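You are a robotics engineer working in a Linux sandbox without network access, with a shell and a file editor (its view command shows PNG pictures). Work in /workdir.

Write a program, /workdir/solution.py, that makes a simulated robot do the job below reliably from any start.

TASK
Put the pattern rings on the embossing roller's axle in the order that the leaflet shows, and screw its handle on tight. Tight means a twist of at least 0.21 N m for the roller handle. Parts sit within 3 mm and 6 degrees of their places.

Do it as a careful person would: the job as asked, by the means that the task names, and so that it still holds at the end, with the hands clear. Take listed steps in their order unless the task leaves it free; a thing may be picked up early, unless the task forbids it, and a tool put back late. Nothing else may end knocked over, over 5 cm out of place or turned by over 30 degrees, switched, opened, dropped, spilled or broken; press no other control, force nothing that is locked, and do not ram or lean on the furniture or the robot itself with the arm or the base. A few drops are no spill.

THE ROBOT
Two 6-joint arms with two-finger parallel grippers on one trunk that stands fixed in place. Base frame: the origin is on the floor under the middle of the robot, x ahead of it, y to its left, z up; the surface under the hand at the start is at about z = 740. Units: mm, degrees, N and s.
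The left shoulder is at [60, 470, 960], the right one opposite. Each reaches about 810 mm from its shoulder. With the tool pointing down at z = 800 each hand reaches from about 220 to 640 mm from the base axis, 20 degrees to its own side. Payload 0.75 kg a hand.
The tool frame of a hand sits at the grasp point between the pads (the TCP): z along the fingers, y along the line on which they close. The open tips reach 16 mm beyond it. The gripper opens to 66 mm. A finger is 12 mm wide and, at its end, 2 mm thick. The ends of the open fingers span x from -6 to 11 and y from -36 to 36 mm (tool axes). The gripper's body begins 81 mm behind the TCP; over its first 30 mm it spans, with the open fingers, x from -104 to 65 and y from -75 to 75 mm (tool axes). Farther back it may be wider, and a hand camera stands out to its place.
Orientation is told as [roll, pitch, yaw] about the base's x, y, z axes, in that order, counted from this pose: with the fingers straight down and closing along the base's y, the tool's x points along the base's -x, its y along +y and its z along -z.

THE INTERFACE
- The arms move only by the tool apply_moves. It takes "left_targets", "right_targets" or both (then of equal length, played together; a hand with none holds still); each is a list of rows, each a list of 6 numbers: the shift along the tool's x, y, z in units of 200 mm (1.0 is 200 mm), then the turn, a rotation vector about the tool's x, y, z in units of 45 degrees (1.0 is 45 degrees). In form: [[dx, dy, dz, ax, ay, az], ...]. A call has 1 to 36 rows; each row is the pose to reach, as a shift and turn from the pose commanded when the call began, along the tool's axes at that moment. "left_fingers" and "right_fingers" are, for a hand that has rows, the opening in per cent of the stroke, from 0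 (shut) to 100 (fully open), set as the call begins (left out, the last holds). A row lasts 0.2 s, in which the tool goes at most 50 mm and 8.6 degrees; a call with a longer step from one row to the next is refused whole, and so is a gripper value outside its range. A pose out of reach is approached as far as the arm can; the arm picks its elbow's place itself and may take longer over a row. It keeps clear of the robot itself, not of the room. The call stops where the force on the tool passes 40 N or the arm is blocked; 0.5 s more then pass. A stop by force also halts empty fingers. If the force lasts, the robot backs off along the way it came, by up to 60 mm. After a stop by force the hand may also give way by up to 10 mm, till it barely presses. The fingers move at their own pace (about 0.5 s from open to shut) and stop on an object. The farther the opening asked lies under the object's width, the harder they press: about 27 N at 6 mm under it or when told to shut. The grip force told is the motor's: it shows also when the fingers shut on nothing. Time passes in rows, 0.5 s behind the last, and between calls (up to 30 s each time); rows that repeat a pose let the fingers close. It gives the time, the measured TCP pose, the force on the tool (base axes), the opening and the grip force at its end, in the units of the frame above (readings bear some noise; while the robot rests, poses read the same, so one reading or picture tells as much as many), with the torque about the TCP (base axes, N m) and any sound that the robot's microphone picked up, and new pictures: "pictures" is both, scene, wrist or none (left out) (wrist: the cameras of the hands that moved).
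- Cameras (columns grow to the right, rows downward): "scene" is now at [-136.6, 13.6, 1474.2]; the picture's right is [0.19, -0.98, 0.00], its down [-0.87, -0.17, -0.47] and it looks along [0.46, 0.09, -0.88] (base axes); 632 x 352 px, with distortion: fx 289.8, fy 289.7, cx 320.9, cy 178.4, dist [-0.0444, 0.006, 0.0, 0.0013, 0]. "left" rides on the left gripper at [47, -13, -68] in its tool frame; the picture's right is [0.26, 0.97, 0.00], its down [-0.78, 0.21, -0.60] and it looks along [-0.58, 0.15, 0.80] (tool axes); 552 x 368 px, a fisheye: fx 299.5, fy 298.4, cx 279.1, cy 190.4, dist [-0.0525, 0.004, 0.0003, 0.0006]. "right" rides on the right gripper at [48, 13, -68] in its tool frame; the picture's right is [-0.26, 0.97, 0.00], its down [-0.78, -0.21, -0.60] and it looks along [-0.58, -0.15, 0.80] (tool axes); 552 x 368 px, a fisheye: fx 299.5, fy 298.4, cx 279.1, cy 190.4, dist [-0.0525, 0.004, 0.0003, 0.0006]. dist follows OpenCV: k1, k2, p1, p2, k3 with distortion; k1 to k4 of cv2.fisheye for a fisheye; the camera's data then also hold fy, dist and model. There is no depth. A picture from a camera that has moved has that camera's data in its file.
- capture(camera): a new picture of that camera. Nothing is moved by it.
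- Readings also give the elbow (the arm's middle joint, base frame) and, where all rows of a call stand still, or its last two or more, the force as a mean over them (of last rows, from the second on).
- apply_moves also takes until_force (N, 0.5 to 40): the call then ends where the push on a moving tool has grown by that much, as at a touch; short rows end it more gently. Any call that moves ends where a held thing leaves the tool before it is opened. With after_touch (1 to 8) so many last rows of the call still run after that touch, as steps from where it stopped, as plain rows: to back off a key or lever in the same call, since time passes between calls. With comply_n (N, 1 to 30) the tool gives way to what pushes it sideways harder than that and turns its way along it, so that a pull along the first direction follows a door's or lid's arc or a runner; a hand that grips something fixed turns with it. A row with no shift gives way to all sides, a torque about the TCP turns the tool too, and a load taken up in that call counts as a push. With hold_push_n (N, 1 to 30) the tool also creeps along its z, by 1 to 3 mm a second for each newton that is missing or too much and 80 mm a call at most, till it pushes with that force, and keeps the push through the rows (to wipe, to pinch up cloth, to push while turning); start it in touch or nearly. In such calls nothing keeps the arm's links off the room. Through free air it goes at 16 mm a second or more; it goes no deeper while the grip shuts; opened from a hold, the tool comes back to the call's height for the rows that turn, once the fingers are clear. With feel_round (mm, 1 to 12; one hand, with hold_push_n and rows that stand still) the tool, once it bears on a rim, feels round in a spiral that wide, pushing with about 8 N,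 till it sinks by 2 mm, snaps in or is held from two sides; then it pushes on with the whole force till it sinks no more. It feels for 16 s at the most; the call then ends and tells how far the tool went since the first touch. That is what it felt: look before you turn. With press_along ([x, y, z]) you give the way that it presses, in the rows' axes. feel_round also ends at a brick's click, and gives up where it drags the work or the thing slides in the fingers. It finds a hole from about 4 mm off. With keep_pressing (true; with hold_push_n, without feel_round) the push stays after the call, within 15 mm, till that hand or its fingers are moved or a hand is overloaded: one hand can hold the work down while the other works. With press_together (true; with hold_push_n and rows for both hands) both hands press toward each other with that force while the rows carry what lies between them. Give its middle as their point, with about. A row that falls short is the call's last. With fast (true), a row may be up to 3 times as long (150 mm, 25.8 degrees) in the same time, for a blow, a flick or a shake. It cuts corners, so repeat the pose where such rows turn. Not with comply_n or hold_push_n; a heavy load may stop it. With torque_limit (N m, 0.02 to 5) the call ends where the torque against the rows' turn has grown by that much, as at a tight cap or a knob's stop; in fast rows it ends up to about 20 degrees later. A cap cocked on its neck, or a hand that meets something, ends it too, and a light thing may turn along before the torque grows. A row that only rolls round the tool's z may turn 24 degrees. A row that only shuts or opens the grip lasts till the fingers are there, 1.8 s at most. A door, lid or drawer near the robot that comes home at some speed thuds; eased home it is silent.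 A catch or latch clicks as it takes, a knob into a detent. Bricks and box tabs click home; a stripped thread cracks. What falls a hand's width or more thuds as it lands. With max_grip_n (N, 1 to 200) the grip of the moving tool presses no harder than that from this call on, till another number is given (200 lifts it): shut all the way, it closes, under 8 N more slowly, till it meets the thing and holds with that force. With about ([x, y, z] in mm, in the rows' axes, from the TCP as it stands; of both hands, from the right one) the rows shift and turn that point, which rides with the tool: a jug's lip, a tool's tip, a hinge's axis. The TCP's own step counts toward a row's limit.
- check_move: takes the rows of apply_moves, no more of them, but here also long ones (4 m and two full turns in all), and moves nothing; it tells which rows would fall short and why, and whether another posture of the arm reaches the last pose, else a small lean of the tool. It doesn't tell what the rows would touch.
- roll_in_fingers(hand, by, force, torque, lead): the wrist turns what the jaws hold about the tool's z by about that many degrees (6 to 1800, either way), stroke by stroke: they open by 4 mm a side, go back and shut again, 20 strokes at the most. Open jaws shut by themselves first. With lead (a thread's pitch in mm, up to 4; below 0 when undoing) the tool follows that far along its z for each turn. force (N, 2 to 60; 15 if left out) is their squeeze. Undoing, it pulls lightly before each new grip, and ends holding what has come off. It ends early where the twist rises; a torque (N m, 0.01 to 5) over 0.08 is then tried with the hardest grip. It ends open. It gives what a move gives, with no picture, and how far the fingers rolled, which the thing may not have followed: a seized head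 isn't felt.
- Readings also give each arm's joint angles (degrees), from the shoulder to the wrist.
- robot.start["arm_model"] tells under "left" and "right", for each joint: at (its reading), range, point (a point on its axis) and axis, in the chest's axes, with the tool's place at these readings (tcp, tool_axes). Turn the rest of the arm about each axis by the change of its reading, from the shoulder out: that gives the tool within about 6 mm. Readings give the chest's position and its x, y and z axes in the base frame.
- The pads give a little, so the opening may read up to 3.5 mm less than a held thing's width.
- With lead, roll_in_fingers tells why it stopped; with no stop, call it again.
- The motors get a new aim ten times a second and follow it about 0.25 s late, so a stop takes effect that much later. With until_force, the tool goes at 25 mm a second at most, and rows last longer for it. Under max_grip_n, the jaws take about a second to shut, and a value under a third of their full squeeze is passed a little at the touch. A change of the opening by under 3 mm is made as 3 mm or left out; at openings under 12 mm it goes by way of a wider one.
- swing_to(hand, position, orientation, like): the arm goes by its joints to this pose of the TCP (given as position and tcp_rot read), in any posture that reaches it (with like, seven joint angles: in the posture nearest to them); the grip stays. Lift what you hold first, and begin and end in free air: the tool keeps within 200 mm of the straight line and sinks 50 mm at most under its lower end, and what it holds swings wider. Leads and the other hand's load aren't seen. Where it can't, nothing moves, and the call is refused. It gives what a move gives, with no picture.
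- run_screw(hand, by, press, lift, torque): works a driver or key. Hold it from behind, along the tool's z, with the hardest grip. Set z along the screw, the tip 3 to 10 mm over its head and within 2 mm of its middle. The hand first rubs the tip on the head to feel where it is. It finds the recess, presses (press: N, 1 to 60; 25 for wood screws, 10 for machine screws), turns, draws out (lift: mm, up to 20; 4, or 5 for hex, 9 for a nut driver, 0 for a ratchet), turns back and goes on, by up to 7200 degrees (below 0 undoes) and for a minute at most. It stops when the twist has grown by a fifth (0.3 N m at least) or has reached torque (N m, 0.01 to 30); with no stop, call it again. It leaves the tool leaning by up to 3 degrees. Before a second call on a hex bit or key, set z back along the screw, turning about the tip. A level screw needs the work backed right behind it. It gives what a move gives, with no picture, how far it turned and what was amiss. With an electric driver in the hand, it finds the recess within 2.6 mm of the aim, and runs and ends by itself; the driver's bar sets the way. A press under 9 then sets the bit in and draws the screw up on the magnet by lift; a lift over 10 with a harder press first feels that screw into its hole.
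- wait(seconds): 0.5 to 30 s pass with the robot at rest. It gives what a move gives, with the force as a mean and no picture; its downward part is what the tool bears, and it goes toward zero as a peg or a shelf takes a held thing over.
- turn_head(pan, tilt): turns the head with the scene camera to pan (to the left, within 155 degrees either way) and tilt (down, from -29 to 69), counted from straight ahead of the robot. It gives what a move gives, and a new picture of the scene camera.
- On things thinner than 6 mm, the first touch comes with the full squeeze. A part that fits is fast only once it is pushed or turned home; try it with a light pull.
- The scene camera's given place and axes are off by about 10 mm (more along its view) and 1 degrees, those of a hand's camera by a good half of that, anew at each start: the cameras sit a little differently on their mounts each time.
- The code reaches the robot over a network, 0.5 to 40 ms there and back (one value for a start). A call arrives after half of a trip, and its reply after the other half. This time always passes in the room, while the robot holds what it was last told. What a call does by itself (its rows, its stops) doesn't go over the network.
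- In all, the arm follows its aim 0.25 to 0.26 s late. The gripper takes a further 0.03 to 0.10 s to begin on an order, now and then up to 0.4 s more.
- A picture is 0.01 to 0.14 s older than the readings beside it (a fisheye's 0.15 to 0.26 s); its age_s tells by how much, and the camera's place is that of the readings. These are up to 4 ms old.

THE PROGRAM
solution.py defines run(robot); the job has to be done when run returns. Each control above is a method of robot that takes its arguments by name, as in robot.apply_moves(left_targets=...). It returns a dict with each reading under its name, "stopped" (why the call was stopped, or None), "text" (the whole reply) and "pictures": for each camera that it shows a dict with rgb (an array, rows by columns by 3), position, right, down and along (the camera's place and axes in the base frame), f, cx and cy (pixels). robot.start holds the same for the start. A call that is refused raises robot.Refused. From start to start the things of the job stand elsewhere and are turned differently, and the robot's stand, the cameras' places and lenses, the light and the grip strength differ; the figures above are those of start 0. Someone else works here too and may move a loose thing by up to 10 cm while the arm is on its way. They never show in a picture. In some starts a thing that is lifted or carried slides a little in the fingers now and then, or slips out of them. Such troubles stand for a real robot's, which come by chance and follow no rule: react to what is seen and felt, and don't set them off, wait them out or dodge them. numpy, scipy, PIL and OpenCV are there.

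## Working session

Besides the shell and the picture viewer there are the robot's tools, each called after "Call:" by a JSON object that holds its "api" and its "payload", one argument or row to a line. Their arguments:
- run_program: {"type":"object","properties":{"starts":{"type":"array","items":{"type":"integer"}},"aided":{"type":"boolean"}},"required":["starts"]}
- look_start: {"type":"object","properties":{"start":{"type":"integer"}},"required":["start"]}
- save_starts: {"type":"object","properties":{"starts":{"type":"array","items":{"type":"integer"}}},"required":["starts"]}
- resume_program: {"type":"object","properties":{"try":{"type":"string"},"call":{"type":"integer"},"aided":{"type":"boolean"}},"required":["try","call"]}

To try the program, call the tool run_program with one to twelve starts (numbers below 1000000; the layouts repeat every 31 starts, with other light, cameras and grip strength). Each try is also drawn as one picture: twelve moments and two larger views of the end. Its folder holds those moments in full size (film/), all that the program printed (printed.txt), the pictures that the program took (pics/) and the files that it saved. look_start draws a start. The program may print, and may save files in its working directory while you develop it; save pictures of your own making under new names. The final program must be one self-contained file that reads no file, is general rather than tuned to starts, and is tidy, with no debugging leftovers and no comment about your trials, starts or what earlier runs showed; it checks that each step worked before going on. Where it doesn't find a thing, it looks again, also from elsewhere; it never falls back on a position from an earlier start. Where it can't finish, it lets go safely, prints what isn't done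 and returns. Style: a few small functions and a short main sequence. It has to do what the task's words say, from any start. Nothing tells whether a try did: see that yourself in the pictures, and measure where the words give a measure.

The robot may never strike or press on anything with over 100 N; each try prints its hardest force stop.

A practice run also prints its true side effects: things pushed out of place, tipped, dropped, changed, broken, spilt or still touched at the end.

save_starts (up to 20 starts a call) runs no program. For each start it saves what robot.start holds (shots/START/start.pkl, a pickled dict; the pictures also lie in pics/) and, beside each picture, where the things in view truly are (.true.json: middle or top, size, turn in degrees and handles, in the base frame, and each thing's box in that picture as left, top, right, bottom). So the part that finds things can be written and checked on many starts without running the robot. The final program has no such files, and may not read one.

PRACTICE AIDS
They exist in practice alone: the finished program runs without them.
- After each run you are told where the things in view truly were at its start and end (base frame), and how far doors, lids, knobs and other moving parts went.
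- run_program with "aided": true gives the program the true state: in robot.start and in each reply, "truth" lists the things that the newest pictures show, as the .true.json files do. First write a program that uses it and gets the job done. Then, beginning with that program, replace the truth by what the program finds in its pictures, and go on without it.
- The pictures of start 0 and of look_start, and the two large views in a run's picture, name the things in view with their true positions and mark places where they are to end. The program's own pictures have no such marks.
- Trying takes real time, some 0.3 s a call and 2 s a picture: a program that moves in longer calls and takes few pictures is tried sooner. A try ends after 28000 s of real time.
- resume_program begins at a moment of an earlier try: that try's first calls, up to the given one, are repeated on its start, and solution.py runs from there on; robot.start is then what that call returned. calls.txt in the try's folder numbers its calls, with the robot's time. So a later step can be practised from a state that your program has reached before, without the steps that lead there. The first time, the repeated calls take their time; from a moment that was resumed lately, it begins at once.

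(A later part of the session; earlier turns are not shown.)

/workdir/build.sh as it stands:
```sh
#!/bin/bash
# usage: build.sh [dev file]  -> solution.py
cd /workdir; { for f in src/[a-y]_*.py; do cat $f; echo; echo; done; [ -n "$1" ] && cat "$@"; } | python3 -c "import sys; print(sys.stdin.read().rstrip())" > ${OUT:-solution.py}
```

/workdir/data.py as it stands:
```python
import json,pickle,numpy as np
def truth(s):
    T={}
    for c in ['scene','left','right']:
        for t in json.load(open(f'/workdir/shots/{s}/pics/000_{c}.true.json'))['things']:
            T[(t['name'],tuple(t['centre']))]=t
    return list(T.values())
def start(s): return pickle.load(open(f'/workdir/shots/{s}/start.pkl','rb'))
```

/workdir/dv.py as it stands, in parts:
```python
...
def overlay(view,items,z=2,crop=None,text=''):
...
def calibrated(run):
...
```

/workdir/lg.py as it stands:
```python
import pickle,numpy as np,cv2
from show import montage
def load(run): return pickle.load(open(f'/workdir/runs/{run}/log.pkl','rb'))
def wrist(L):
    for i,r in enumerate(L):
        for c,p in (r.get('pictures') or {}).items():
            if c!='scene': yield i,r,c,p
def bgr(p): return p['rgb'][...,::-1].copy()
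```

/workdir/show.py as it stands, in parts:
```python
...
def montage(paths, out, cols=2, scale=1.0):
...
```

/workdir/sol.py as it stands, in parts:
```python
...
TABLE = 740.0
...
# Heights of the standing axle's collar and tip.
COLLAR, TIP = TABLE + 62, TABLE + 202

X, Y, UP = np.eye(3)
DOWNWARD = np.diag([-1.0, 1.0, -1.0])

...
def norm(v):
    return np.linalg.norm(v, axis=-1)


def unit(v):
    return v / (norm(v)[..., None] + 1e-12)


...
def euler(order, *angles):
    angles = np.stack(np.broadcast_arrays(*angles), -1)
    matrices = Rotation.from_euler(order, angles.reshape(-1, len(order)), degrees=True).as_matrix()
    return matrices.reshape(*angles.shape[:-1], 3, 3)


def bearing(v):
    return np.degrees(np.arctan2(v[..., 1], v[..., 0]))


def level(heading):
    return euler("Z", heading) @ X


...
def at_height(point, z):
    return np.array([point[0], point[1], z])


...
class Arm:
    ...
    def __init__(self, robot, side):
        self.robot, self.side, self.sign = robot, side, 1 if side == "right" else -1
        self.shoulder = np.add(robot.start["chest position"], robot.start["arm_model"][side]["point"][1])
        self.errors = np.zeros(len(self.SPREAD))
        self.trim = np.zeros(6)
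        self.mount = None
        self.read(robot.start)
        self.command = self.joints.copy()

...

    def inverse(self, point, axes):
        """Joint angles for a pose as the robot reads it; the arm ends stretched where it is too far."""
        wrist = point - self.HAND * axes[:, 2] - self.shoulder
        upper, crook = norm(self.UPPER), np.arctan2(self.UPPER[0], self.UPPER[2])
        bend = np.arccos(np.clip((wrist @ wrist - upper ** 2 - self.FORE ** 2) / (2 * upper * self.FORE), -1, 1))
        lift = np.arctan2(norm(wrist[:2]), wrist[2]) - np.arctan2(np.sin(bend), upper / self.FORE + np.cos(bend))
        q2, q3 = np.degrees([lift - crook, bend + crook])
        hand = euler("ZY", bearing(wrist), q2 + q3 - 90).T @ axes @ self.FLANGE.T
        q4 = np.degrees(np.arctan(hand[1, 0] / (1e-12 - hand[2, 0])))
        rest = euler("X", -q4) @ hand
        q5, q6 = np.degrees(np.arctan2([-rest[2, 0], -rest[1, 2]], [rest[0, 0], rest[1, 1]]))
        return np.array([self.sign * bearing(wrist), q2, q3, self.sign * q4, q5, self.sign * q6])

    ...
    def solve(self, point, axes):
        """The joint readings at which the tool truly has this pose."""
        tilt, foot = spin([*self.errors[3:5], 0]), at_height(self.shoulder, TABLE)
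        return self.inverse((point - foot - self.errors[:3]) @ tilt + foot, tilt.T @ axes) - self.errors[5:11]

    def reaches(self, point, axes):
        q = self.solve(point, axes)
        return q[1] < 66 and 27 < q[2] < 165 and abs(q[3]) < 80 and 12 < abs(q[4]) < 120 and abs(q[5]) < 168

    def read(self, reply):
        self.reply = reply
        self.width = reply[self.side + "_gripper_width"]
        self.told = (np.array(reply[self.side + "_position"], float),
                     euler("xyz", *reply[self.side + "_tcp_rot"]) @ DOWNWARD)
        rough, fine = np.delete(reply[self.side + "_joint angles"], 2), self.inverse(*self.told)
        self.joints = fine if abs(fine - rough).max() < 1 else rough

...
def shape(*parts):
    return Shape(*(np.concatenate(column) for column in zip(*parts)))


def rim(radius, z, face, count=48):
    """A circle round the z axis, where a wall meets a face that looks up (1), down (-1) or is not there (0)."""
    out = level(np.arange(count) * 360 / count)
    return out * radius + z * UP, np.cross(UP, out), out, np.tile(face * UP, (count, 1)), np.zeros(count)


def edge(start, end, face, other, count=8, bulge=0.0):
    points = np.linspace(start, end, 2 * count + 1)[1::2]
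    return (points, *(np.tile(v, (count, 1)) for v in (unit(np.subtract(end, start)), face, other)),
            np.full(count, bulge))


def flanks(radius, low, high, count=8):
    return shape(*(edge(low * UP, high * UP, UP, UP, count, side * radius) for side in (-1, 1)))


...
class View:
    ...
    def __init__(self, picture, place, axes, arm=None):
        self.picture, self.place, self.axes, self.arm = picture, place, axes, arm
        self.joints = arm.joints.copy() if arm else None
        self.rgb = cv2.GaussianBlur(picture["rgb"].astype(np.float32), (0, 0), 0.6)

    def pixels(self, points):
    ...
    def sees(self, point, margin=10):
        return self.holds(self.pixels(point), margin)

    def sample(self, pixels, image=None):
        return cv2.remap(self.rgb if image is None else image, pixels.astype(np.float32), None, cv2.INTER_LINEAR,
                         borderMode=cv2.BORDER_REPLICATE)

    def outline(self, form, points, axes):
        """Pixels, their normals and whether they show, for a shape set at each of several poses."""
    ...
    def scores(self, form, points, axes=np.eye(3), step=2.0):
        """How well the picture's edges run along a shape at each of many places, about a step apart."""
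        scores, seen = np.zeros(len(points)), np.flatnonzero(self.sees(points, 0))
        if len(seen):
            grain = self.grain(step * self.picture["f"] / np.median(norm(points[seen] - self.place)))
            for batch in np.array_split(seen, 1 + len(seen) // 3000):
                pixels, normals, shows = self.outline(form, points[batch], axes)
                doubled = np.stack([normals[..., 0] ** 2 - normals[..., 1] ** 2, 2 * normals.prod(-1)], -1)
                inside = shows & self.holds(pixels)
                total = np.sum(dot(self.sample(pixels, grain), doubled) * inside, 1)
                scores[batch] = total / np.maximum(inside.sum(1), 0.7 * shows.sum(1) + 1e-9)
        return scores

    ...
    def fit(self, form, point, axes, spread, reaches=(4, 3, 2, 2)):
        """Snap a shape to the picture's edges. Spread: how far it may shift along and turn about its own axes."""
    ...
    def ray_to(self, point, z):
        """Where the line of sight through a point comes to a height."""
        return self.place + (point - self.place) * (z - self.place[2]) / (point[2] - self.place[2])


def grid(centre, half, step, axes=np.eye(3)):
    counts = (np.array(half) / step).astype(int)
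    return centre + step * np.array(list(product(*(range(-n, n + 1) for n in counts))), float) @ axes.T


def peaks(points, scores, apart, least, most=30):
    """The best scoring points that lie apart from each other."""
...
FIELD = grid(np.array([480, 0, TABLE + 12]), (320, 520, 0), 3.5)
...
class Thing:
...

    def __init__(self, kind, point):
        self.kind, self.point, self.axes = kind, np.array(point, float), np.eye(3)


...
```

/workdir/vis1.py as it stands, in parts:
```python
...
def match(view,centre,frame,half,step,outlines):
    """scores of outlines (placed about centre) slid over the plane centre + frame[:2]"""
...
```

View /workdir/v/a.png

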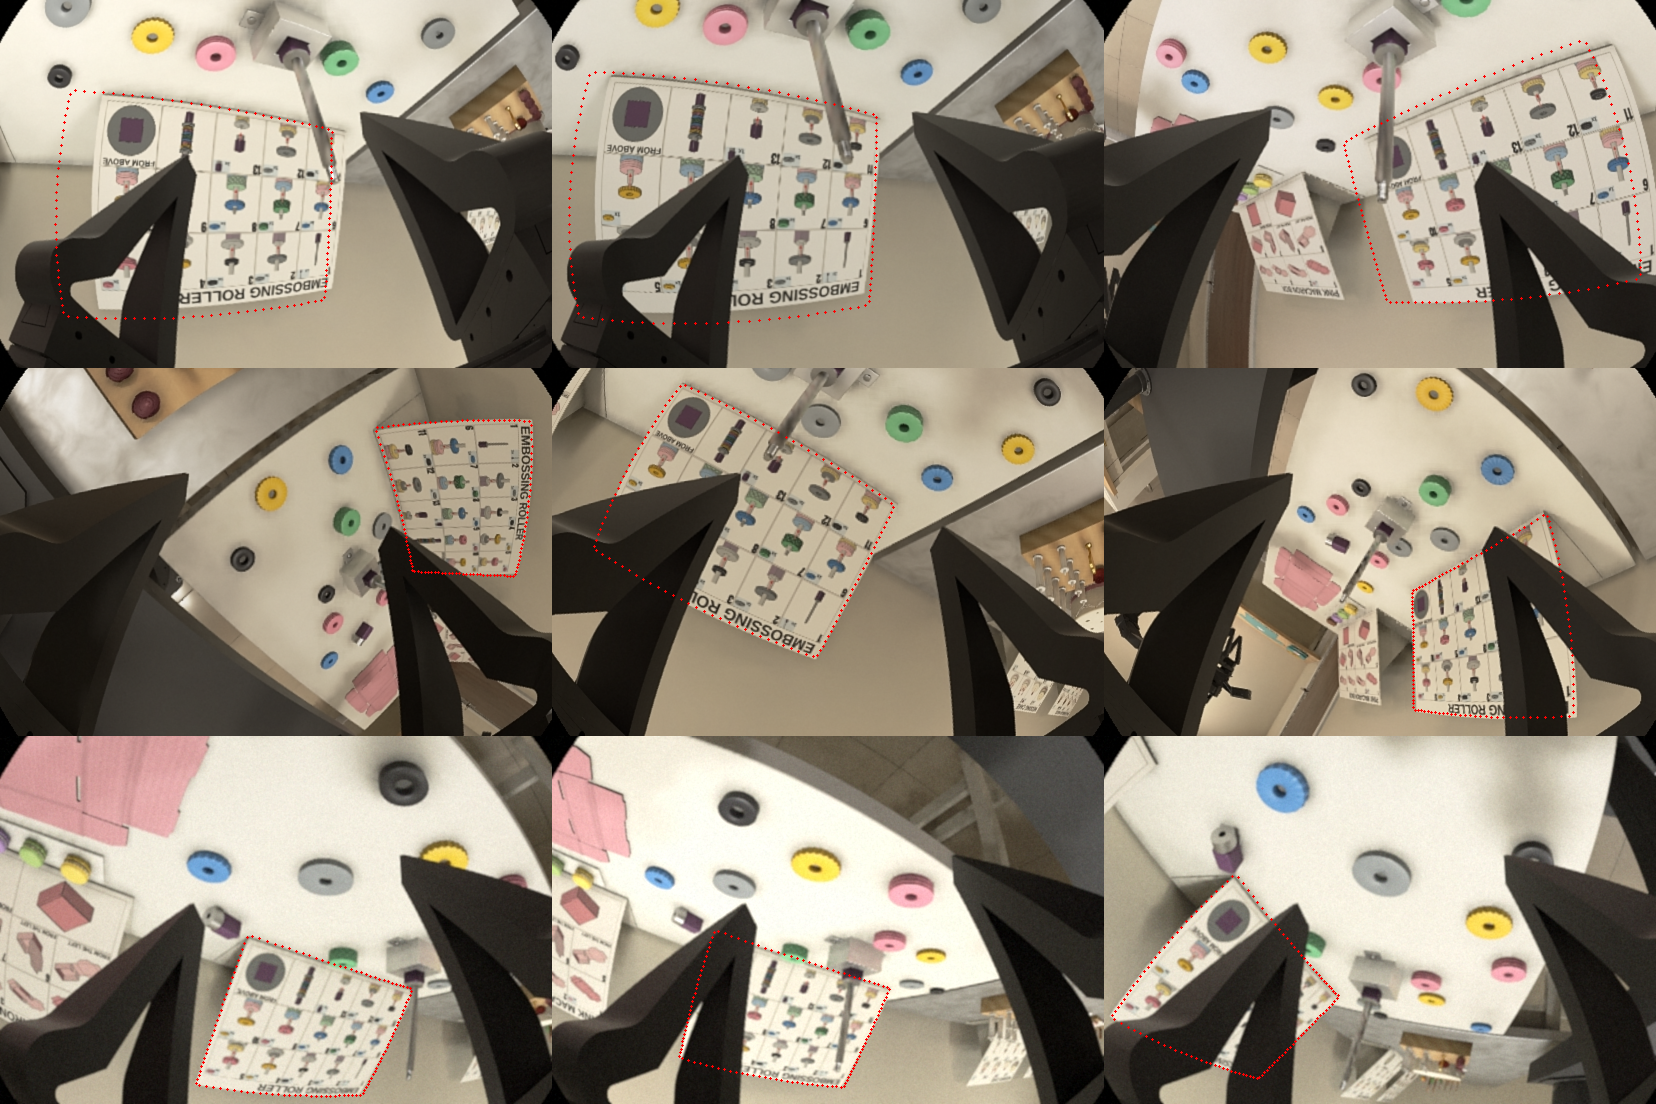

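```bash
cd /workdir && python3 - <<'E'
import data,re
s=data.start(0); print([ (j) for j in s['arm_model']['right']['range']])
def sub(f,a,b):
    t=open(f).read(); assert t.count(a)==1,(f,a,t.count(a)); open(f,'w').write(t.replace(a,b))
sub('src/b_arm.py','''    def inverse(self, point, axes):
        """Joint angles for a pose as the robot reads it; the arm ends stretched where it is too far."""''','''    def inverse(self, point, axes, straightest=1.0):
        """Joint angles for a pose as the robot reads it; where that is too far, the arm stops short."""''')
sub('src/b_arm.py','''        bend = np.arccos(np.clip((wrist @ wrist - upper ** 2 - self.FORE ** 2) / (2 * upper * self.FORE), -1, 1))
''','''        cosine = (wrist @ wrist - upper ** 2 - self.FORE ** 2) / (2 * upper * self.FORE)
        bend = np.arccos(np.clip(cosine, -1, straightest))
''')
sub('src/b_arm.py','''        return self.inverse((point - foot - self.errors[:3]) @ tilt + foot, tilt.T @ axes) - self.errors[5:11]''','''        return self.inverse((point - foot - self.errors[:3]) @ tilt + foot, tilt.T @ axes, 0.965) - self.errors[5:11]''')
sub('src/b_arm.py','''        q = self.solve(point, axes)
        return q[1] < 66 and 27 < q[2] < 165''','''        q = self.solve(point, axes) + self.errors[5:11]
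        return q[1] < 66 and 29 < q[2] < 165''')
sub('src/c_vision.py','''        scores, seen = np.zeros(len(points)), np.flatnonzero(self.sees(points, 0))
''','''        scores, seen = np.zeros(len(points)), np.flatnonzero(self.sees(points, 0))
        axes = np.broadcast_to(axes, (len(points), 3, 3))
''')
sub('src/c_vision.py','self.outline(form, points[batch], axes)','self.outline(form, points[batch], axes[batch])')
E
cat >> src/d_find.py <<'E'


def handle_shape():
    """The handle, from the middle of its square grip; z points away from the ferrule."""
    parts = [rim(14, -MOUTH, -1, 36), rim(3.5, -MOUTH, 0, 8), rim(14, -18, 0, 16), flanks(14, -MOUTH, -18, 8)]
    for face, other in zip(level(np.arange(4) * 90), level(np.arange(4) * 90 + 90)):
        corner = 11.4 * (face + other)
        parts += [edge(corner - 16 * UP, corner + 16 * UP, face, other, 10),
                  edge(corner - 2 * other + 17.4 * UP, corner - 20.8 * other + 17.4 * UP, face, UP, 6)]
    return shape(*parts)


def lying(heading):
    """Axes of the handle on the table with its ferrule toward the heading."""
    return euler("ZY", heading, -92.5)


def purple(views, points):
    """How purple the views are, on average, at these points."""
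    total, count = 0, 0.01
    for view in views:
        white = np.percentile(view.rgb, 85, axis=(0, 1))
        red, green, blue = np.log((view.sample(view.pixels(points)[:, None])[:, 0] + 10) / (white + 10)).T
        inside = view.sees(points, 2)
        total, count = total + inside * np.clip(np.minimum(red, blue) - green, 0, 0.2), count + inside
    return total / np.maximum(count, min(2, len(views)))


def handle_in(views, places):
    """The handle, if it lies at one of these places."""
    best, least = None, 0.3
    for place in peaks(places, purple(views, places), 30, 0.05, 5):
        near = sorted((v for v in views if v.sees(place, 20)), key=lambda v: norm(v.place - place))[:5]
        spots, headings = grid(place, (15, 15, 0), 3), np.arange(0, 360, 10)
        spots, axes = np.repeat(spots, len(headings), 0), lying(np.tile(headings, len(spots)))
        if near:
            scores = np.mean([view.scores(HANDLE, spots, axes, 3) for view in near], 0)
            scores += purple(near, spots - 8 * axes[..., 2]) - purple(near, spots - 30 * axes[..., 2])
            if scores.max() > least:
                best, least = (near, spots[scores.argmax()], axes[scores.argmax()]), scores.max()
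    if best is None:
        return None
    near, point, axes = best
    return max((view.fit(HANDLE, point, axes, (0.3, 4, 4, 6, 0.3, 0.3), (6, 4, 3, 2, 2)) for view in near),
               key=lambda match: match.quality)


def tip_in(view, near, stacked, half=6):
    """The middle of the axle's tip, or None."""
    form = shape(rim(3.6, -0.3, 1, 20), flanks(4, -11, -1, 8), flanks(6, max(stacked - TIP, -45) - 6, -16, 10))
    across = unit(np.cross(near - view.place, UP))
    frame = np.array([across, UP, np.cross(across, UP)]).T
    places = grid(near, (half, half, 0), 0.5, frame)
    tip = view.fit(form, places[view.scores(form, places, step=0.5).argmax()], frame[:, [2, 0, 1]],
                   (0.5, 3, 3, 0.5, 0.5, 0.01), (3, 2, 2))
    return tip.point if tip.quality > 0.45 else None


def best_place(views, form, places, step):
    """Where a standing thing's outline agrees best with all the views."""
    scores = sum(view.scores(form, places, step=step) for view in views)
    return places[scores.argmax()] if scores.max() > 1.8 + np.median(scores) else None


HANDLE = handle_shape()
ROD = flanks(6, -55, 60, 10)
# The leaflet's sloping front, from the middle of its foot.
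SHEET = np.array([[0, -210, 0], [0, 210, 0], [134, 210, 265], [134, -210, 265]], float)
LEAFLET = shape(*(edge(start, end, -X, UP, 30) for start, end in zip(SHEET, np.roll(SHEET, 1, 0))))
E
python3 - <<'E'
t=open('/workdir/src/a_geom.py').read()
t=t.replace('''COLLAR, TIP = TABLE + 62, TABLE + 202
''','''COLLAR, TIP = TABLE + 62, TABLE + 202
# How far the middle of the handle's square grip is from the mouth of its thread, and its height on the table.
MOUTH, LYING = 36.0, TABLE + 13
''')
open('/workdir/src/a_geom.py','w').write(t)
E
OUT=sol.py ./build.sh && cat > t13.py <<'E'
from dv import *
ims=[];ims2=[]
for run in ('009_start6','009_start26','008_start19','008_start14','008_start26'):
    L,arms,sc,views,rings,f,h,T=calibrated(run)
    t=T['roller handle']; c=f(t['centre'])+9*level(t['yaw']+h); t0=time.time()
    vs=views[:12] if run[2]=='9' else views[::3]
    m=handle_in(vs,FIELD); print(run,m and (m.point-c,(bearing(-m.axes[:,2])-t['yaw']-h)%360-180,m.quality),time.time()-t0)
    if run[2]=='9':
        for v in views[12:]:
            if norm(v.place-c)<200 and v.sees(c):
                m=handle_in([v],grid(at_height(c,LYING),(100,100,0),3.5)); print('   ',m and (m.point-c,(bearing(-m.axes[:,2])-t['yaw']-h)%360-180,m.quality))
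                ims.append(overlay(v,[(HANDLE,m.point,m.axes)],1.6,(c,140,140)))
        a=at_height(f(T['roller axle']['centre']),TIP)
        for v in views[12:]:
            if norm(v.place-a)<200 and v.sees(a):
                p=tip_in(v,a,COLLAR); print('   tip',norm(v.place-a).round(),p is not None and (p-a,v.ray_to(p,TIP)-a))
                if p is not None: ims2.append(overlay(v,[(shape(rim(3.6, -0.3, 1, 20), flanks(4, -11, -1, 8), flanks(6,-51, -16, 10)),p,np.eye(3))],3,(p-5*UP,70,140)))
montage(ims,'v/a.png',6,1); montage(ims2,'v/b.png',10,1)
E
python3 t13.py
```

```text
[[-175.0, 175.0], [-104.0, 70.0], [0.0, 0.0], [2.0, 178.0], [-175.0, 175.0], [-105.0, 126.0], [-175.0, 175.0]]Traceback (most recent call last):
  File "/workdir/t13.py", line 7, in <module>
    m=handle_in(vs,FIELD); print(run,m and (m.point-c,(bearing(-m.axes[:,2])-t['yaw']-h)%360-180,m.quality),time.time()-t0)
  File "/workdir/sol.py", line 478, in handle_in
    for place in peaks(places, purple(views, places), 30, 0.05, 5):
                               ~~~~~~^^^^^^^^^^^^^^^
  File "/workdir/sol.py", line 469, in purple
    red, green, blue = np.log((view.sample(view.pixels(points)[:, None])[:, 0] + 10) / (white + 10)).T
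                               ~~~~~~~~~~~^^^^^^^^^^^^^^^^^^^^^^^^^^^^^^
  File "/workdir/sol.py", line 292, in sample
    return cv2.remap(self.rgb if image is None else image, pixels.astype(np.float32), None, cv2.INTER_LINEAR,
           ~~~~~~~~~^^^^^^^^^^^^^^^^^^^^^^^^^^^^^^^^^^^^^^^^^^^^^^^^^^^^^^^^^^^^^^^^^^^^^^^^^^^^^^^^^^^^^^^^^
                     borderMode=cv2.BORDER_REPLICATE)
                     ^^^^^^^^^^^^^^^^^^^^^^^^^^^^^^^^
cv2.error: OpenCV(4.12.0) /io/opencv/modules/imgproc/src/imgwarp.cpp:1713: error: (-215:Assertion failed) dst.cols < SHRT_MAX && dst.rows < SHRT_MAX && src.cols < SHRT_MAX && src.rows < SHRT_MAX in function 'remap'
```

```bash
cd /workdir && cat > ed.py <<'E'
def sub(f,a,b):
    f='/workdir/'+f; t=open(f).read(); assert t.count(a)==1,(f,a,t.count(a)); open(f,'w').write(t.replace(a,b))
E
python3 - <<'E'
from ed import sub
sub('src/d_find.py','''        white = np.percentile(view.rgb, 85, axis=(0, 1))
        red, green, blue = np.log((view.sample(view.pixels(points)[:, None])[:, 0] + 10) / (white + 10)).T
        inside = view.sees(points, 2)
''','''        white, inside = np.percentile(view.rgb, 85, axis=(0, 1)), view.sees(points, 2)
        columns, rows = np.round(view.pixels(points).T * inside).astype(int)
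        red, green, blue = np.log((view.rgb[rows, columns] + 10) / (white + 10)).T
''')
E
OUT=sol.py ./build.sh; python3 t13.py
```

```text
009_start6 (array([ 0.74, -1.77, -2.02]), -0.5002944594754979, 0.802290447469122) 6.136381387710571
    (array([-0.35,  0.64, -1.  ]), -6.196135304509454, 0.3296271058834305)
    (array([ 0.29,  0.4 , -0.88]), 0.91318949558584, 0.4146139432233572)
    (array([-0.14,  0.79, -0.85]), 1.370727826176676, 0.4594316954679086)
   tip 150.0 (array([ 0.14, -0.03, -0.94]), array([-0.97, -1.13,  0.  ]))
   tip 102.0 (array([ 0.08, -0.14, -1.25]), array([-0.8 , -0.92,  0.  ]))
   tip 117.0 (array([-0.12,  0.22,  0.42]), array([0.4, 0.7, 0. ]))
   tip 116.0 (array([ 0.11, -0.44, -1.23]), array([-1.81, -0.7 ,  0.  ]))
   tip 117.0 (array([-0.25,  0.09, -0.46]), array([-0.4 , -0.64,  0.  ]))
   tip 118.0 (array([-0.3 ,  0.14, -1.2 ]), array([-1.11, -4.04,  0.  ]))
   tip 119.0 (array([ 0.32, -0.15,  0.3 ]), array([1.11, 0.61, 0.  ]))
   tip 137.0 (array([ 0.16, -0.14, -1.76]), array([-2.13, -2.3 ,  0.  ]))
009_start26 (array([ 2.03,  0.09, -1.98]), -0.334922197818031, 0.72639988115733) 5.483883619308472
    (array([-0.12,  1.54, -1.13]), -2.9114110941344507, 0.38663713603892025)
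    (array([ 1.1,  3.8, -1.4]), -1.7302174175778475, 0.36990018469572267)
    (array([ 1.49, -0.28, -0.73]), 3.377649292965515, 0.4812213371610047)
    (array([-0.76,  1.07, -0.84]), -1.864648170078226, 0.43067053875874794)
   tip 155.0 (array([-0.07,  0.18, -1.48]), array([-2.16, -1.27,  0.  ]))
   tip 108.0 (array([0.07, 0.1 , 0.03]), array([0.09, 0.12, 0.  ]))
   tip 123.0 (array([ 0.03,  0.03, -1.24]), array([-1.74, -1.11,  0.  ]))
   tip 122.0 (array([ 0.18,  0.02, -0.95]), array([-1.46,  0.11,  0.  ]))
   tip 120.0 (array([ 0.07,  0.14, -0.87]), array([-0.52, -1.29,  0.  ]))
   tip 124.0 (array([-0.01,  0.08,  0.9 ]), array([1.34, 3.54, 0.  ]))
   tip 123.0 (array([0.02, 0.18, 0.5 ]), array([1.61, 1.21, 0.  ]))
   tip 123.0 (array([ 0.35, -0.31, -1.16]), array([4.66, 2.57, 0.  ]))
   tip 142.0 (array([ 0.05, -0.02, -1.69]), array([-2.51, -1.76,  0.  ]))
008_start19 (array([ 0.44, -0.24, -1.85]), -0.3022723772106133, 0.5502007094244078) 5.123761177062988
008_start14 (array([-192.92,  269.05,   -1.99]), 65.47573256513448, 0.41254112442329316) 4.997861862182617
008_start26 (array([ 0.01, -2.83, -2.  ]), 0.11756398845318472, 0.7279742693673759) 4.752788305282593
```

View /workdir/v/a.png

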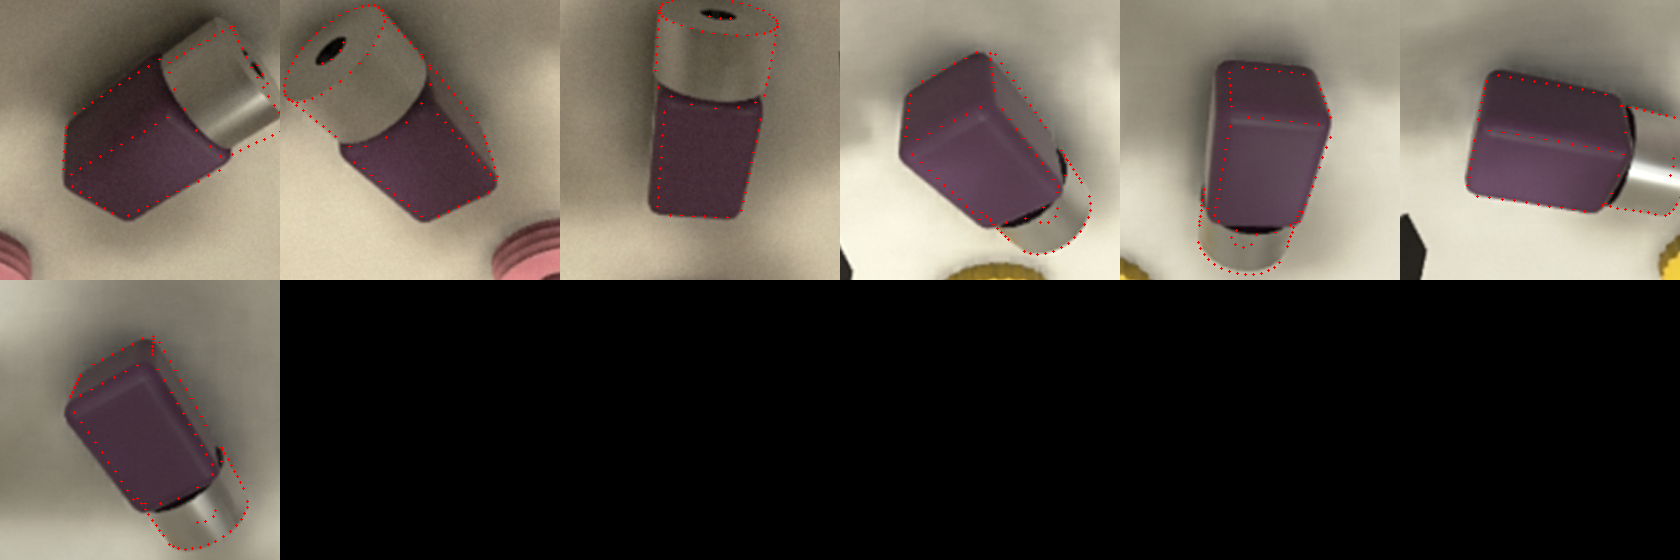

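```bash
cd /workdir && cat > t14.py <<'E'
from dv import *
def hs(w=12.2,butt=17.4,mouth=36,neck=18,r=14):
    parts = [rim(r, -mouth, -1, 36), flanks(r, -mouth, -neck-3, 8)]
    for face, other in zip(level(np.arange(4) * 90), level(np.arange(4) * 90 + 90)):
        corner = w * (face + other)
        parts += [edge(corner - 16 * UP, corner + 16 * UP, face, other, 10),
                  edge(corner - 2 * other + butt * UP, corner - (2*w-2) * other + butt * UP, face, UP, 6)]
    return shape(*parts)
D=[]
for run in ('009_start6','009_start26'):
    L,arms,sc,views,rings,f,h,T=calibrated(run)
    t=T['roller handle']; c=f(t['centre'])+9*level(t['yaw']+h)
    D+=[(v,at_height(c,753.5),euler('ZY',t['yaw']+h+180,-91.6)) for v in views[12:] if norm(v.place-c)<200 and v.sees(c)]
def q(**k):
    M=[v.fit(hs(**k),c,A,(1,3,3,3,.3,.3),(5,3,2,2)) for v,c,A in D]
    return np.mean([m.quality for m in M]).round(3), np.mean([(m.point-c)@A for m,(v,c,A) in zip(M,D)],0), np.std([(m.point-c)@A for m,(v,c,A) in zip(M,D)],0)
for w in (11.6,11.9,12.2,12.5): print('w',w,q(w=w))
for b in (16.5,17,17.4,18): print('butt',b,q(w=12,butt=b))
for r in (13.3,13.7,14,14.3): print('r',r,q(w=12,r=r))
for m in (35,35.5,36,36.5): print('m',m,q(w=12,mouth=m))
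E
python3 t14.py
```

```text
w 11.6 (0.553, array([ 0.23, -0.02, -0.23]), array([0.39, 0.67, 0.56]))
w 11.9 (0.556, array([-0.02, -0.06, -0.23]), array([0.39, 0.54, 0.6 ]))
w 12.2 (0.551, array([-0.31, -0.06, -0.3 ]), array([0.62, 0.58, 0.85]))
w 12.5 (0.557, array([-0.58,  0.17, -0.22]), array([0.82, 0.71, 0.98]))
butt 16.5 (0.549, array([0.59, 0.11, 0.25]), array([0.46, 0.43, 0.32]))
butt 17 (0.555, array([ 0.23,  0.02, -0.01]), array([0.48, 0.45, 0.46]))
butt 17.4 (0.551, array([-0.06, -0.04, -0.24]), array([0.49, 0.54, 0.66]))
butt 18 (0.553, array([-0.29, -0.15, -0.64]), array([0.84, 0.68, 0.97]))
r 13.3 (0.495, array([ 0.89,  0.2 , -0.19]), array([1.05, 0.68, 0.51]))
r 13.7 (0.54, array([ 0.56,  0.11, -0.25]), array([0.91, 0.63, 0.56]))
r 14 (0.551, array([-0.06, -0.04, -0.24]), array([0.49, 0.54, 0.66]))
r 14.3 (0.552, array([-0.59, -0.19, -0.23]), array([0.43, 0.58, 0.86]))
m 35 (0.55, array([ 0.66,  0.13, -0.7 ]), array([0.44, 0.42, 0.33]))
m 35.5 (0.552, array([ 0.3 ,  0.04, -0.47]), array([0.47, 0.44, 0.42]))
m 36 (0.551, array([-0.06, -0.04, -0.24]), array([0.49, 0.54, 0.66]))
m 36.5 (0.554, array([-0.21, -0.12, -0.08]), array([0.83, 0.66, 0.91]))
```

```bash
cd /workdir && python3 - <<'E'
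from ed import sub
import re
t=open('src/d_find.py').read()
t=t[:t.index('def handle_shape')]+'''def handle_shape():
    """The handle, from the middle of its square grip; z points away from the ferrule."""
    parts = [rim(14, -MOUTH, -1, 36), flanks(14, -MOUTH, -21, 8)]
    for face, other in zip(level(np.arange(4) * 90), level(np.arange(4) * 90 + 90)):
        corner = 11.9 * (face + other)
        parts += [edge(corner - 16 * UP, corner + 16 * UP, face, other, 10),
                  edge(corner - 2 * other + 17 * UP, corner - 22 * other + 17 * UP, face, UP, 6)]
    return shape(*parts)


HANDLE = handle_shape()


def lying(heading):
    """Axes of the handle on the table with its ferrule toward the heading."""
    return euler("ZY", heading, -91.6)


def purple(views, points):
    """How purple these points are in most of the views."""
    shades = []
    for view in views:
        white, inside = np.percentile(view.rgb, 85, axis=(0, 1)), view.sees(points, 2)
        columns, rows = np.round(view.pixels(points).T * inside).astype(int)
        red, green, blue = np.log((view.rgb[rows, columns] + 10) / (white + 10)).T
        shades.append(inside * np.clip(np.minimum(red, blue) - green, 0, 0.2))
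    return np.sort(shades, 0)[-4:].mean(0)


def handle_in(views, places):
    """The handle, if it lies at one of these places."""
    best, least = None, 0.35
    for place in peaks(places, purple(views, places), 30, 0.05, 4):
        near = sorted(views, key=lambda view: -purple([view], place[None])[0] / norm(view.place - place))[:4]
        spots, headings = grid(place, (15, 15, 0), 3), np.arange(0, 360, 10)
        spots, axes = np.repeat(spots, len(headings), 0), lying(np.tile(headings, len(spots)))
        scores = np.mean([view.scores(HANDLE, spots, axes, 3) for view in near], 0)
        scores += purple(near, spots + 6 * axes[..., 2]) - purple(near, spots - 30 * axes[..., 2])
        if scores.max() > least:
            best, least = (near[0], spots[scores.argmax()], axes[scores.argmax()]), scores.max()
    return best and best[0].fit(HANDLE, *best[1:], (0.3, 4, 4, 6, 0.3, 0.3), (8, 5, 3, 2, 2))


def axle_in(views, near, stacked):
    """The axle's tip, where the bearings in which the views see it cross; None if none sees it."""
    form = shape(flanks(4, -11, -1, 10), flanks(6, max(stacked - TIP, -45) - 4, -15, 10))
    sides, offsets = [], []
    for view in views:
        axes = euler("Z", bearing(near - view.place))
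        places = grid(near, (0, 6, 0), 0.25, axes)
        tip = view.fit(form, places[view.scores(form, places, step=0.5).argmax()], axes,
                       (0.1, 3, 0.1, 0.3, 0.1, 0.01), (3, 2, 2))
        if tip.quality > 0.4:
            sides.append(axes[:, 1])
            offsets.append((tip.point - near) @ axes[:, 1])
    return near + np.linalg.lstsq(sides, offsets, rcond=0.15)[0] if sides else None


def best_place(views, form, places):
    """Where a standing thing's outline agrees best with all the views."""
    scores = sum(view.scores(form, places, step=2.5) for view in views)
    return places[scores.argmax()] if scores.max() > 1.8 + np.median(scores) else None
'''
open('src/d_find.py','w').write(t)
sub('src/a_geom.py','MOUTH, LYING = 36.0, TABLE + 13','MOUTH, LYING = 35.8, TABLE + 13.5')
sub('src/e_world.py','''    def __init__(self, kind, point):
        self.kind, self.point, self.axes = kind, np.array(point, float), np.eye(3)''','''    def __init__(self, kind, point, axes=np.eye(3)):
        self.kind, self.point, self.axes = kind, np.array(point, float), axes''')
sub('src/b_arm.py','abs(q[5]) < 168','abs(q[5]) < 166')
E
OUT=sol.py ./build.sh && cat > t13.py <<'E'
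from dv import *
for run in ('009_start6','009_start26','008_start19','008_start14','008_start26'):
    L,arms,sc,views,rings,f,h,T=calibrated(run)
    t=T['roller handle']; c=f(t['centre'])+9*level(t['yaw']+h); t0=time.time()
    for vs in [views[:12]] if run[2]=='9' else (views[::3],views[1::3],views[2::3]):
        m=handle_in(vs,at_height(FIELD.T,0*FIELD[:,0]+LYING).T); print(run,m and (m.point-c,(bearing(-m.axes[:,2])-t['yaw']-h)%360-180,m.quality),time.time()-t0)
    if run[2]=='9':
        for v in views[12:]:
            if norm(v.place-c)<200 and v.sees(c):
                m=handle_in([v],grid(at_height(c,LYING),(100,100,0),3.5)); print('   ',m and (m.point-c,(bearing(-m.axes[:,2])-t['yaw']-h)%360-180,m.quality))
        a=at_height(f(T['roller axle']['centre']),TIP)
        vs=[v for v in views[12:] if norm(v.place-a)<200 and v.sees(a)]
        print('axle',[axle_in(w,a+(2,-2,0),COLLAR)-a for w in (vs[2:5],vs[5:7],vs[:1],vs[1:2])])
E
python3 t13.py
```

```text
009_start6 (array([ 0.07,  0.46, -0.56]), 1.444632596409832, 0.833570888341425) 2.9237678050994873
    (array([-1.54, -0.48, -0.42]), -0.45127838985175117, 0.38518434484843356)
    (array([ 0.16, -0.03, -0.37]), 0.24336449605033295, 0.5853401201996096)
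    (array([-0.  ,  0.09, -0.44]), 0.40253116871517136, 0.5218908453142288)
axle [array([-0.42, -0.32,  0.  ]), array([-0.49, -0.91,  0.  ]), array([ 0.18, -0.09,  0.  ]), array([0.33, 0.05, 0.  ])]
009_start26 (array([ 0.63,  0.12, -0.52]), -0.015076375079502213, 0.6683284069220887) 2.7518885135650635
    (array([-3.86,  3.05, -0.37]), 6.874394621143949, 0.19767326428008408)
    (array([ 0.71,  0.32, -0.4 ]), 1.1795327514619771, 0.4796770669547932)
    (array([-3.57,  1.68, -0.45]), 13.554731487414017, 0.2149700377402812)
    (array([-0.27,  0.88, -0.26]), -0.9934545352560065, 0.4474348716828924)
axle [array([0.11, 0.13, 0.  ]), array([-0.03, -0.  ,  0.  ]), array([0.37, 0.45, 0.  ]), array([0.73, 0.45, 0.  ])]
008_start19 (array([-0.4 , -0.17, -0.52]), 0.025161521659612163, 0.3358866271391845) 2.7013099193573
008_start19 (array([-0.16, -0.41, -0.56]), -0.2644825272034268, 0.5502079714102992) 5.3404998779296875
008_start19 (array([-0.13, -0.52, -0.53]), -0.7113735267693357, 0.6156109936552128) 7.93385910987854
008_start14 (array([ 0.11, -0.26, -0.46]), 0.5511000024629311, 0.7260610088379275) 2.541551113128662
008_start14 (array([ 1.49, -0.49, -0.55]), -0.5079887256757161, 0.7869472169473183) 5.275857925415039
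008_start14 (array([-0.  , -0.22, -0.48]), 0.9284049855812668, 0.767314661161171) 7.840408802032471
008_start26 (array([ 0.61,  3.42, -0.46]), 10.033104555157394, 0.3755214966627731) 2.5486416816711426
008_start26 (array([ 0.08, -1.36, -0.59]), 0.6462658858818031, 0.6683703878864239) 5.15960431098938
008_start26 (array([163.22, 120.83,  -0.57]), 39.29473033381271, 0.37131348492164806) 7.690267324447632
```

```bash
cd /workdir && python3 - <<'E'
t=open('src/d_find.py').read()
a,b=t.index('def handle_in'),t.index('def axle_in')
t=t[:a]+'''def handle_in(views, places):
    """The handle, if it lies at one of these places."""
    best, least = None, 0.4
    for place in peaks(places, purple(views, places), 30, 0.05, 4):
        near = sorted(views, key=lambda view: -purple([view], place[None])[0] / norm(view.place - place))[:4]
        heading = 0
        for step, turns in ((3, np.arange(0, 360, 10)), (1.2, np.arange(-18, 19, 3))):
            spots = grid(place, (5 * step, 5 * step, 0), step)
            spots, headings = np.repeat(spots, len(turns), 0), np.tile(heading + turns, len(spots))
            scores = np.mean([view.scores(HANDLE, spots, lying(headings), step) for view in near], 0)
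            scores += purple(near, spots - 6 * level(headings)) - purple(near, spots + 30 * level(headings))
            place, heading = spots[scores.argmax()], headings[scores.argmax()]
        if scores.max() > least:
            best, least = near[0].fit(HANDLE, place, lying(heading), (0.3, 3, 3, 4, 0.3, 0.3)), scores.max()
    return best


'''+t[b:]
open('src/d_find.py','w').write(t)
E
OUT=sol.py ./build.sh; sed -i 's/^        if scores.max() > least:/        print("      s",place,scores.max().round(2))\n&/' sol.py; python3 t13.py; OUT=sol.py ./build.sh
```

```text
      s [ 387.7 -223.   753.5] 0.91
      s [ 388.5 -224.   753.5] 0.88
      s [ 389.2 -222.3  753.5] 0.87
      s [ 643.7 -195.5  753.5] 0.39
009_start6 (array([ 0.  ,  0.37, -0.52]), 1.3584766758142734, 0.8328961390954446) 3.4222612380981445
      s [ 388.49 -222.24  753.5 ] 0.8
      s [ 388.39 -222.44  753.5 ] 0.78
      s [ 387.09 -223.64  753.5 ] 0.79
      s [ 468.09 -183.04  753.5 ] 0.43
    (array([ 0.09,  0.32, -0.55]), 0.06029984083804152, 0.6766625331800129)
      s [ 388.29 -221.94  753.5 ] 0.79
      s [ 388.79 -222.64  753.5 ] 0.81
      s [ 490.39 -191.04  753.5 ] 0.48
      s [ 359.09 -120.84  753.5 ] 0.26
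    (array([ 0.17, -0.04, -0.37]), 0.2236346954134376, 0.5848373644112709)
      s [ 387.79 -223.24  753.5 ] 0.71
      s [ 388.79 -222.24  753.5 ] 0.72
      s [ 469.99 -196.44  753.5 ] 0.5
      s [ 326.99 -133.94  753.5 ] 0.46
    (array([-0.01,  0.04, -0.38]), 0.3483823871339382, 0.5156910502295934)
axle [array([-0.42, -0.32,  0.  ]), array([-0.49, -0.91,  0.  ]), array([ 0.18, -0.09,  0.  ]), array([0.33, 0.05, 0.  ])]
      s [ 426.2 -207.5  753.5] 0.93
      s [ 426.5 -208.   753.5] 0.88
      s [ 737.5 -191.2  753.5] 0.4
      s [553.3 -46.8 753.5] 0.36
009_start26 (array([ 0.65,  0.13, -0.55]), 0.12371224756290644, 0.6737513156390901) 3.2260093688964844
      s [ 425.68 -207.7   753.5 ] 0.71
      s [ 425.68 -207.2   753.5 ] 0.71
      s [ 425.38 -207.5   753.5 ] 0.71
      s [ 366.58 -108.7   753.5 ] 0.49
    (array([ 0.56,  0.49, -0.47]), -0.014023415940812356, 0.6258701712030701)
      s [ 426.18 -206.5   753.5 ] 0.79
      s [ 426.38 -207.3   753.5 ] 0.79
    (array([ 0.8 ,  0.12, -0.32]), 1.5558075259602901, 0.4976782141448476)
      s [ 425.18 -207.2   753.5 ] 0.9
      s [ 425.88 -207.3   753.5 ] 0.9
      s [ 449.68 -212.7   753.5 ] 0.48
      s [ 425.18 -208.    753.5 ] 0.91
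    (array([ 0.1 , -0.24, -0.34]), 1.1614675100352656, 0.5586860381259268)
      s [ 424.98 -207.7   753.5 ] 0.8
      s [ 425.68 -207.2   753.5 ] 0.8
      s [358.78 -95.5  753.5 ] 0.54
      s [ 390.88 -326.3   753.5 ] 0.43
    (array([-0.3 ,  0.87, -0.22]), -1.0017628559391767, 0.45081328588227587)
axle [array([0.11, 0.13, 0.  ]), array([-0.03, -0.  ,  0.  ]), array([0.37, 0.45, 0.  ]), array([0.73, 0.45, 0.  ])]
      s [415.5 -64.8 753.5] 0.78
      s [417.4 -47.5 753.5] 0.52
      s [567.   54.5 753.5] 0.31
      s [572.6  75.3 753.5] 0.36
008_start19 (array([-0.45, -0.18, -0.49]), 0.19000705295502485, 0.3425855482834024) 3.4706268310546875
      s [415.5 -64.1 753.5] 0.83
      s [417.5 -31.3 753.5] 0.43
      s [607.8  91.3 753.5] 0.42
      s [ 766.8 -158.3  753.5] 0.43
008_start19 (array([-0.18, -0.44, -0.51]), -0.236871808098158, 0.5480345149803936) 6.782700300216675
      s [416.7 -64.6 753.5] 0.76
      s [417.2 -48.7 753.5] 0.54
      s [415.9 -65.  753.5] 0.78
      s [584.8  65.5 753.5] 0.38
008_start19 (array([ 0.28, -0.68, -0.53]), -0.5386735329304031, 0.6448897988278087) 10.12393856048584
      s [ 672.4 -160.3  753.5] 0.86
      s [ 672.3 -160.2  753.5] 0.85
      s [ 683.  -166.3  753.5] 0.52
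      s [770.7 -59.5 753.5] 0.4
008_start14 (array([ 0.11, -0.26, -0.49]), 0.5872944675448935, 0.723679356722223) 3.3986752033233643
      s [ 672.4 -161.   753.5] 0.84
      s [ 673.4 -159.6  753.5] 0.84
      s [764.7 -47.7 753.5] 0.44
      s [782.  -37.5 753.5] 0.34
008_start14 (array([ 1.46, -0.5 , -0.54]), -0.4881561857806105, 0.790434386709892) 6.81605076789856
      s [ 673.6 -160.5  753.5] 0.85
      s [ 672.2 -160.7  753.5] 0.87
      s [ 675.  -159.8  753.5] 0.83
      s [770.2 -45.5 753.5] 0.39
008_start14 (array([ 0.05, -0.22, -0.51]), 0.8737724488003664, 0.7737232636390148) 10.15848684310913
      s [ 436.7 -210.   753.5] 0.79
      s [ 437.5 -205.4  753.5] 0.75
      s [ 740.2 -225.3  753.5] 0.49
      s [ 779.8 -260.5  753.5] 0.43
008_start26 (array([ 0.21, -0.75, -0.5 ]), 0.6052375096818423, 0.7288789387087341) 3.382096529006958
      s [ 433.7 -213.5  753.5] 0.7
      s [ 437.5 -205.9  753.5] 0.82
      s [588.9 -73.3 753.5] 0.41
      s [ 747.6 -237.3  753.5] 0.53
008_start26 (array([-0.03, -1.32, -0.56]), 0.14551999259794002, 0.6697574091174106) 6.779619455337524
      s [579.7 -71.9 753.5] 0.38
      s [ 745.2 -209.7  753.5] 0.43
      s [ 786.5 -251.   753.5] 0.39
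      s [595.5 -75.9 753.5] 0.45
008_start26 (array([164.17, 125.76,  -0.48]), 43.19101148483617, 0.37537066396858604) 10.091203927993774
```

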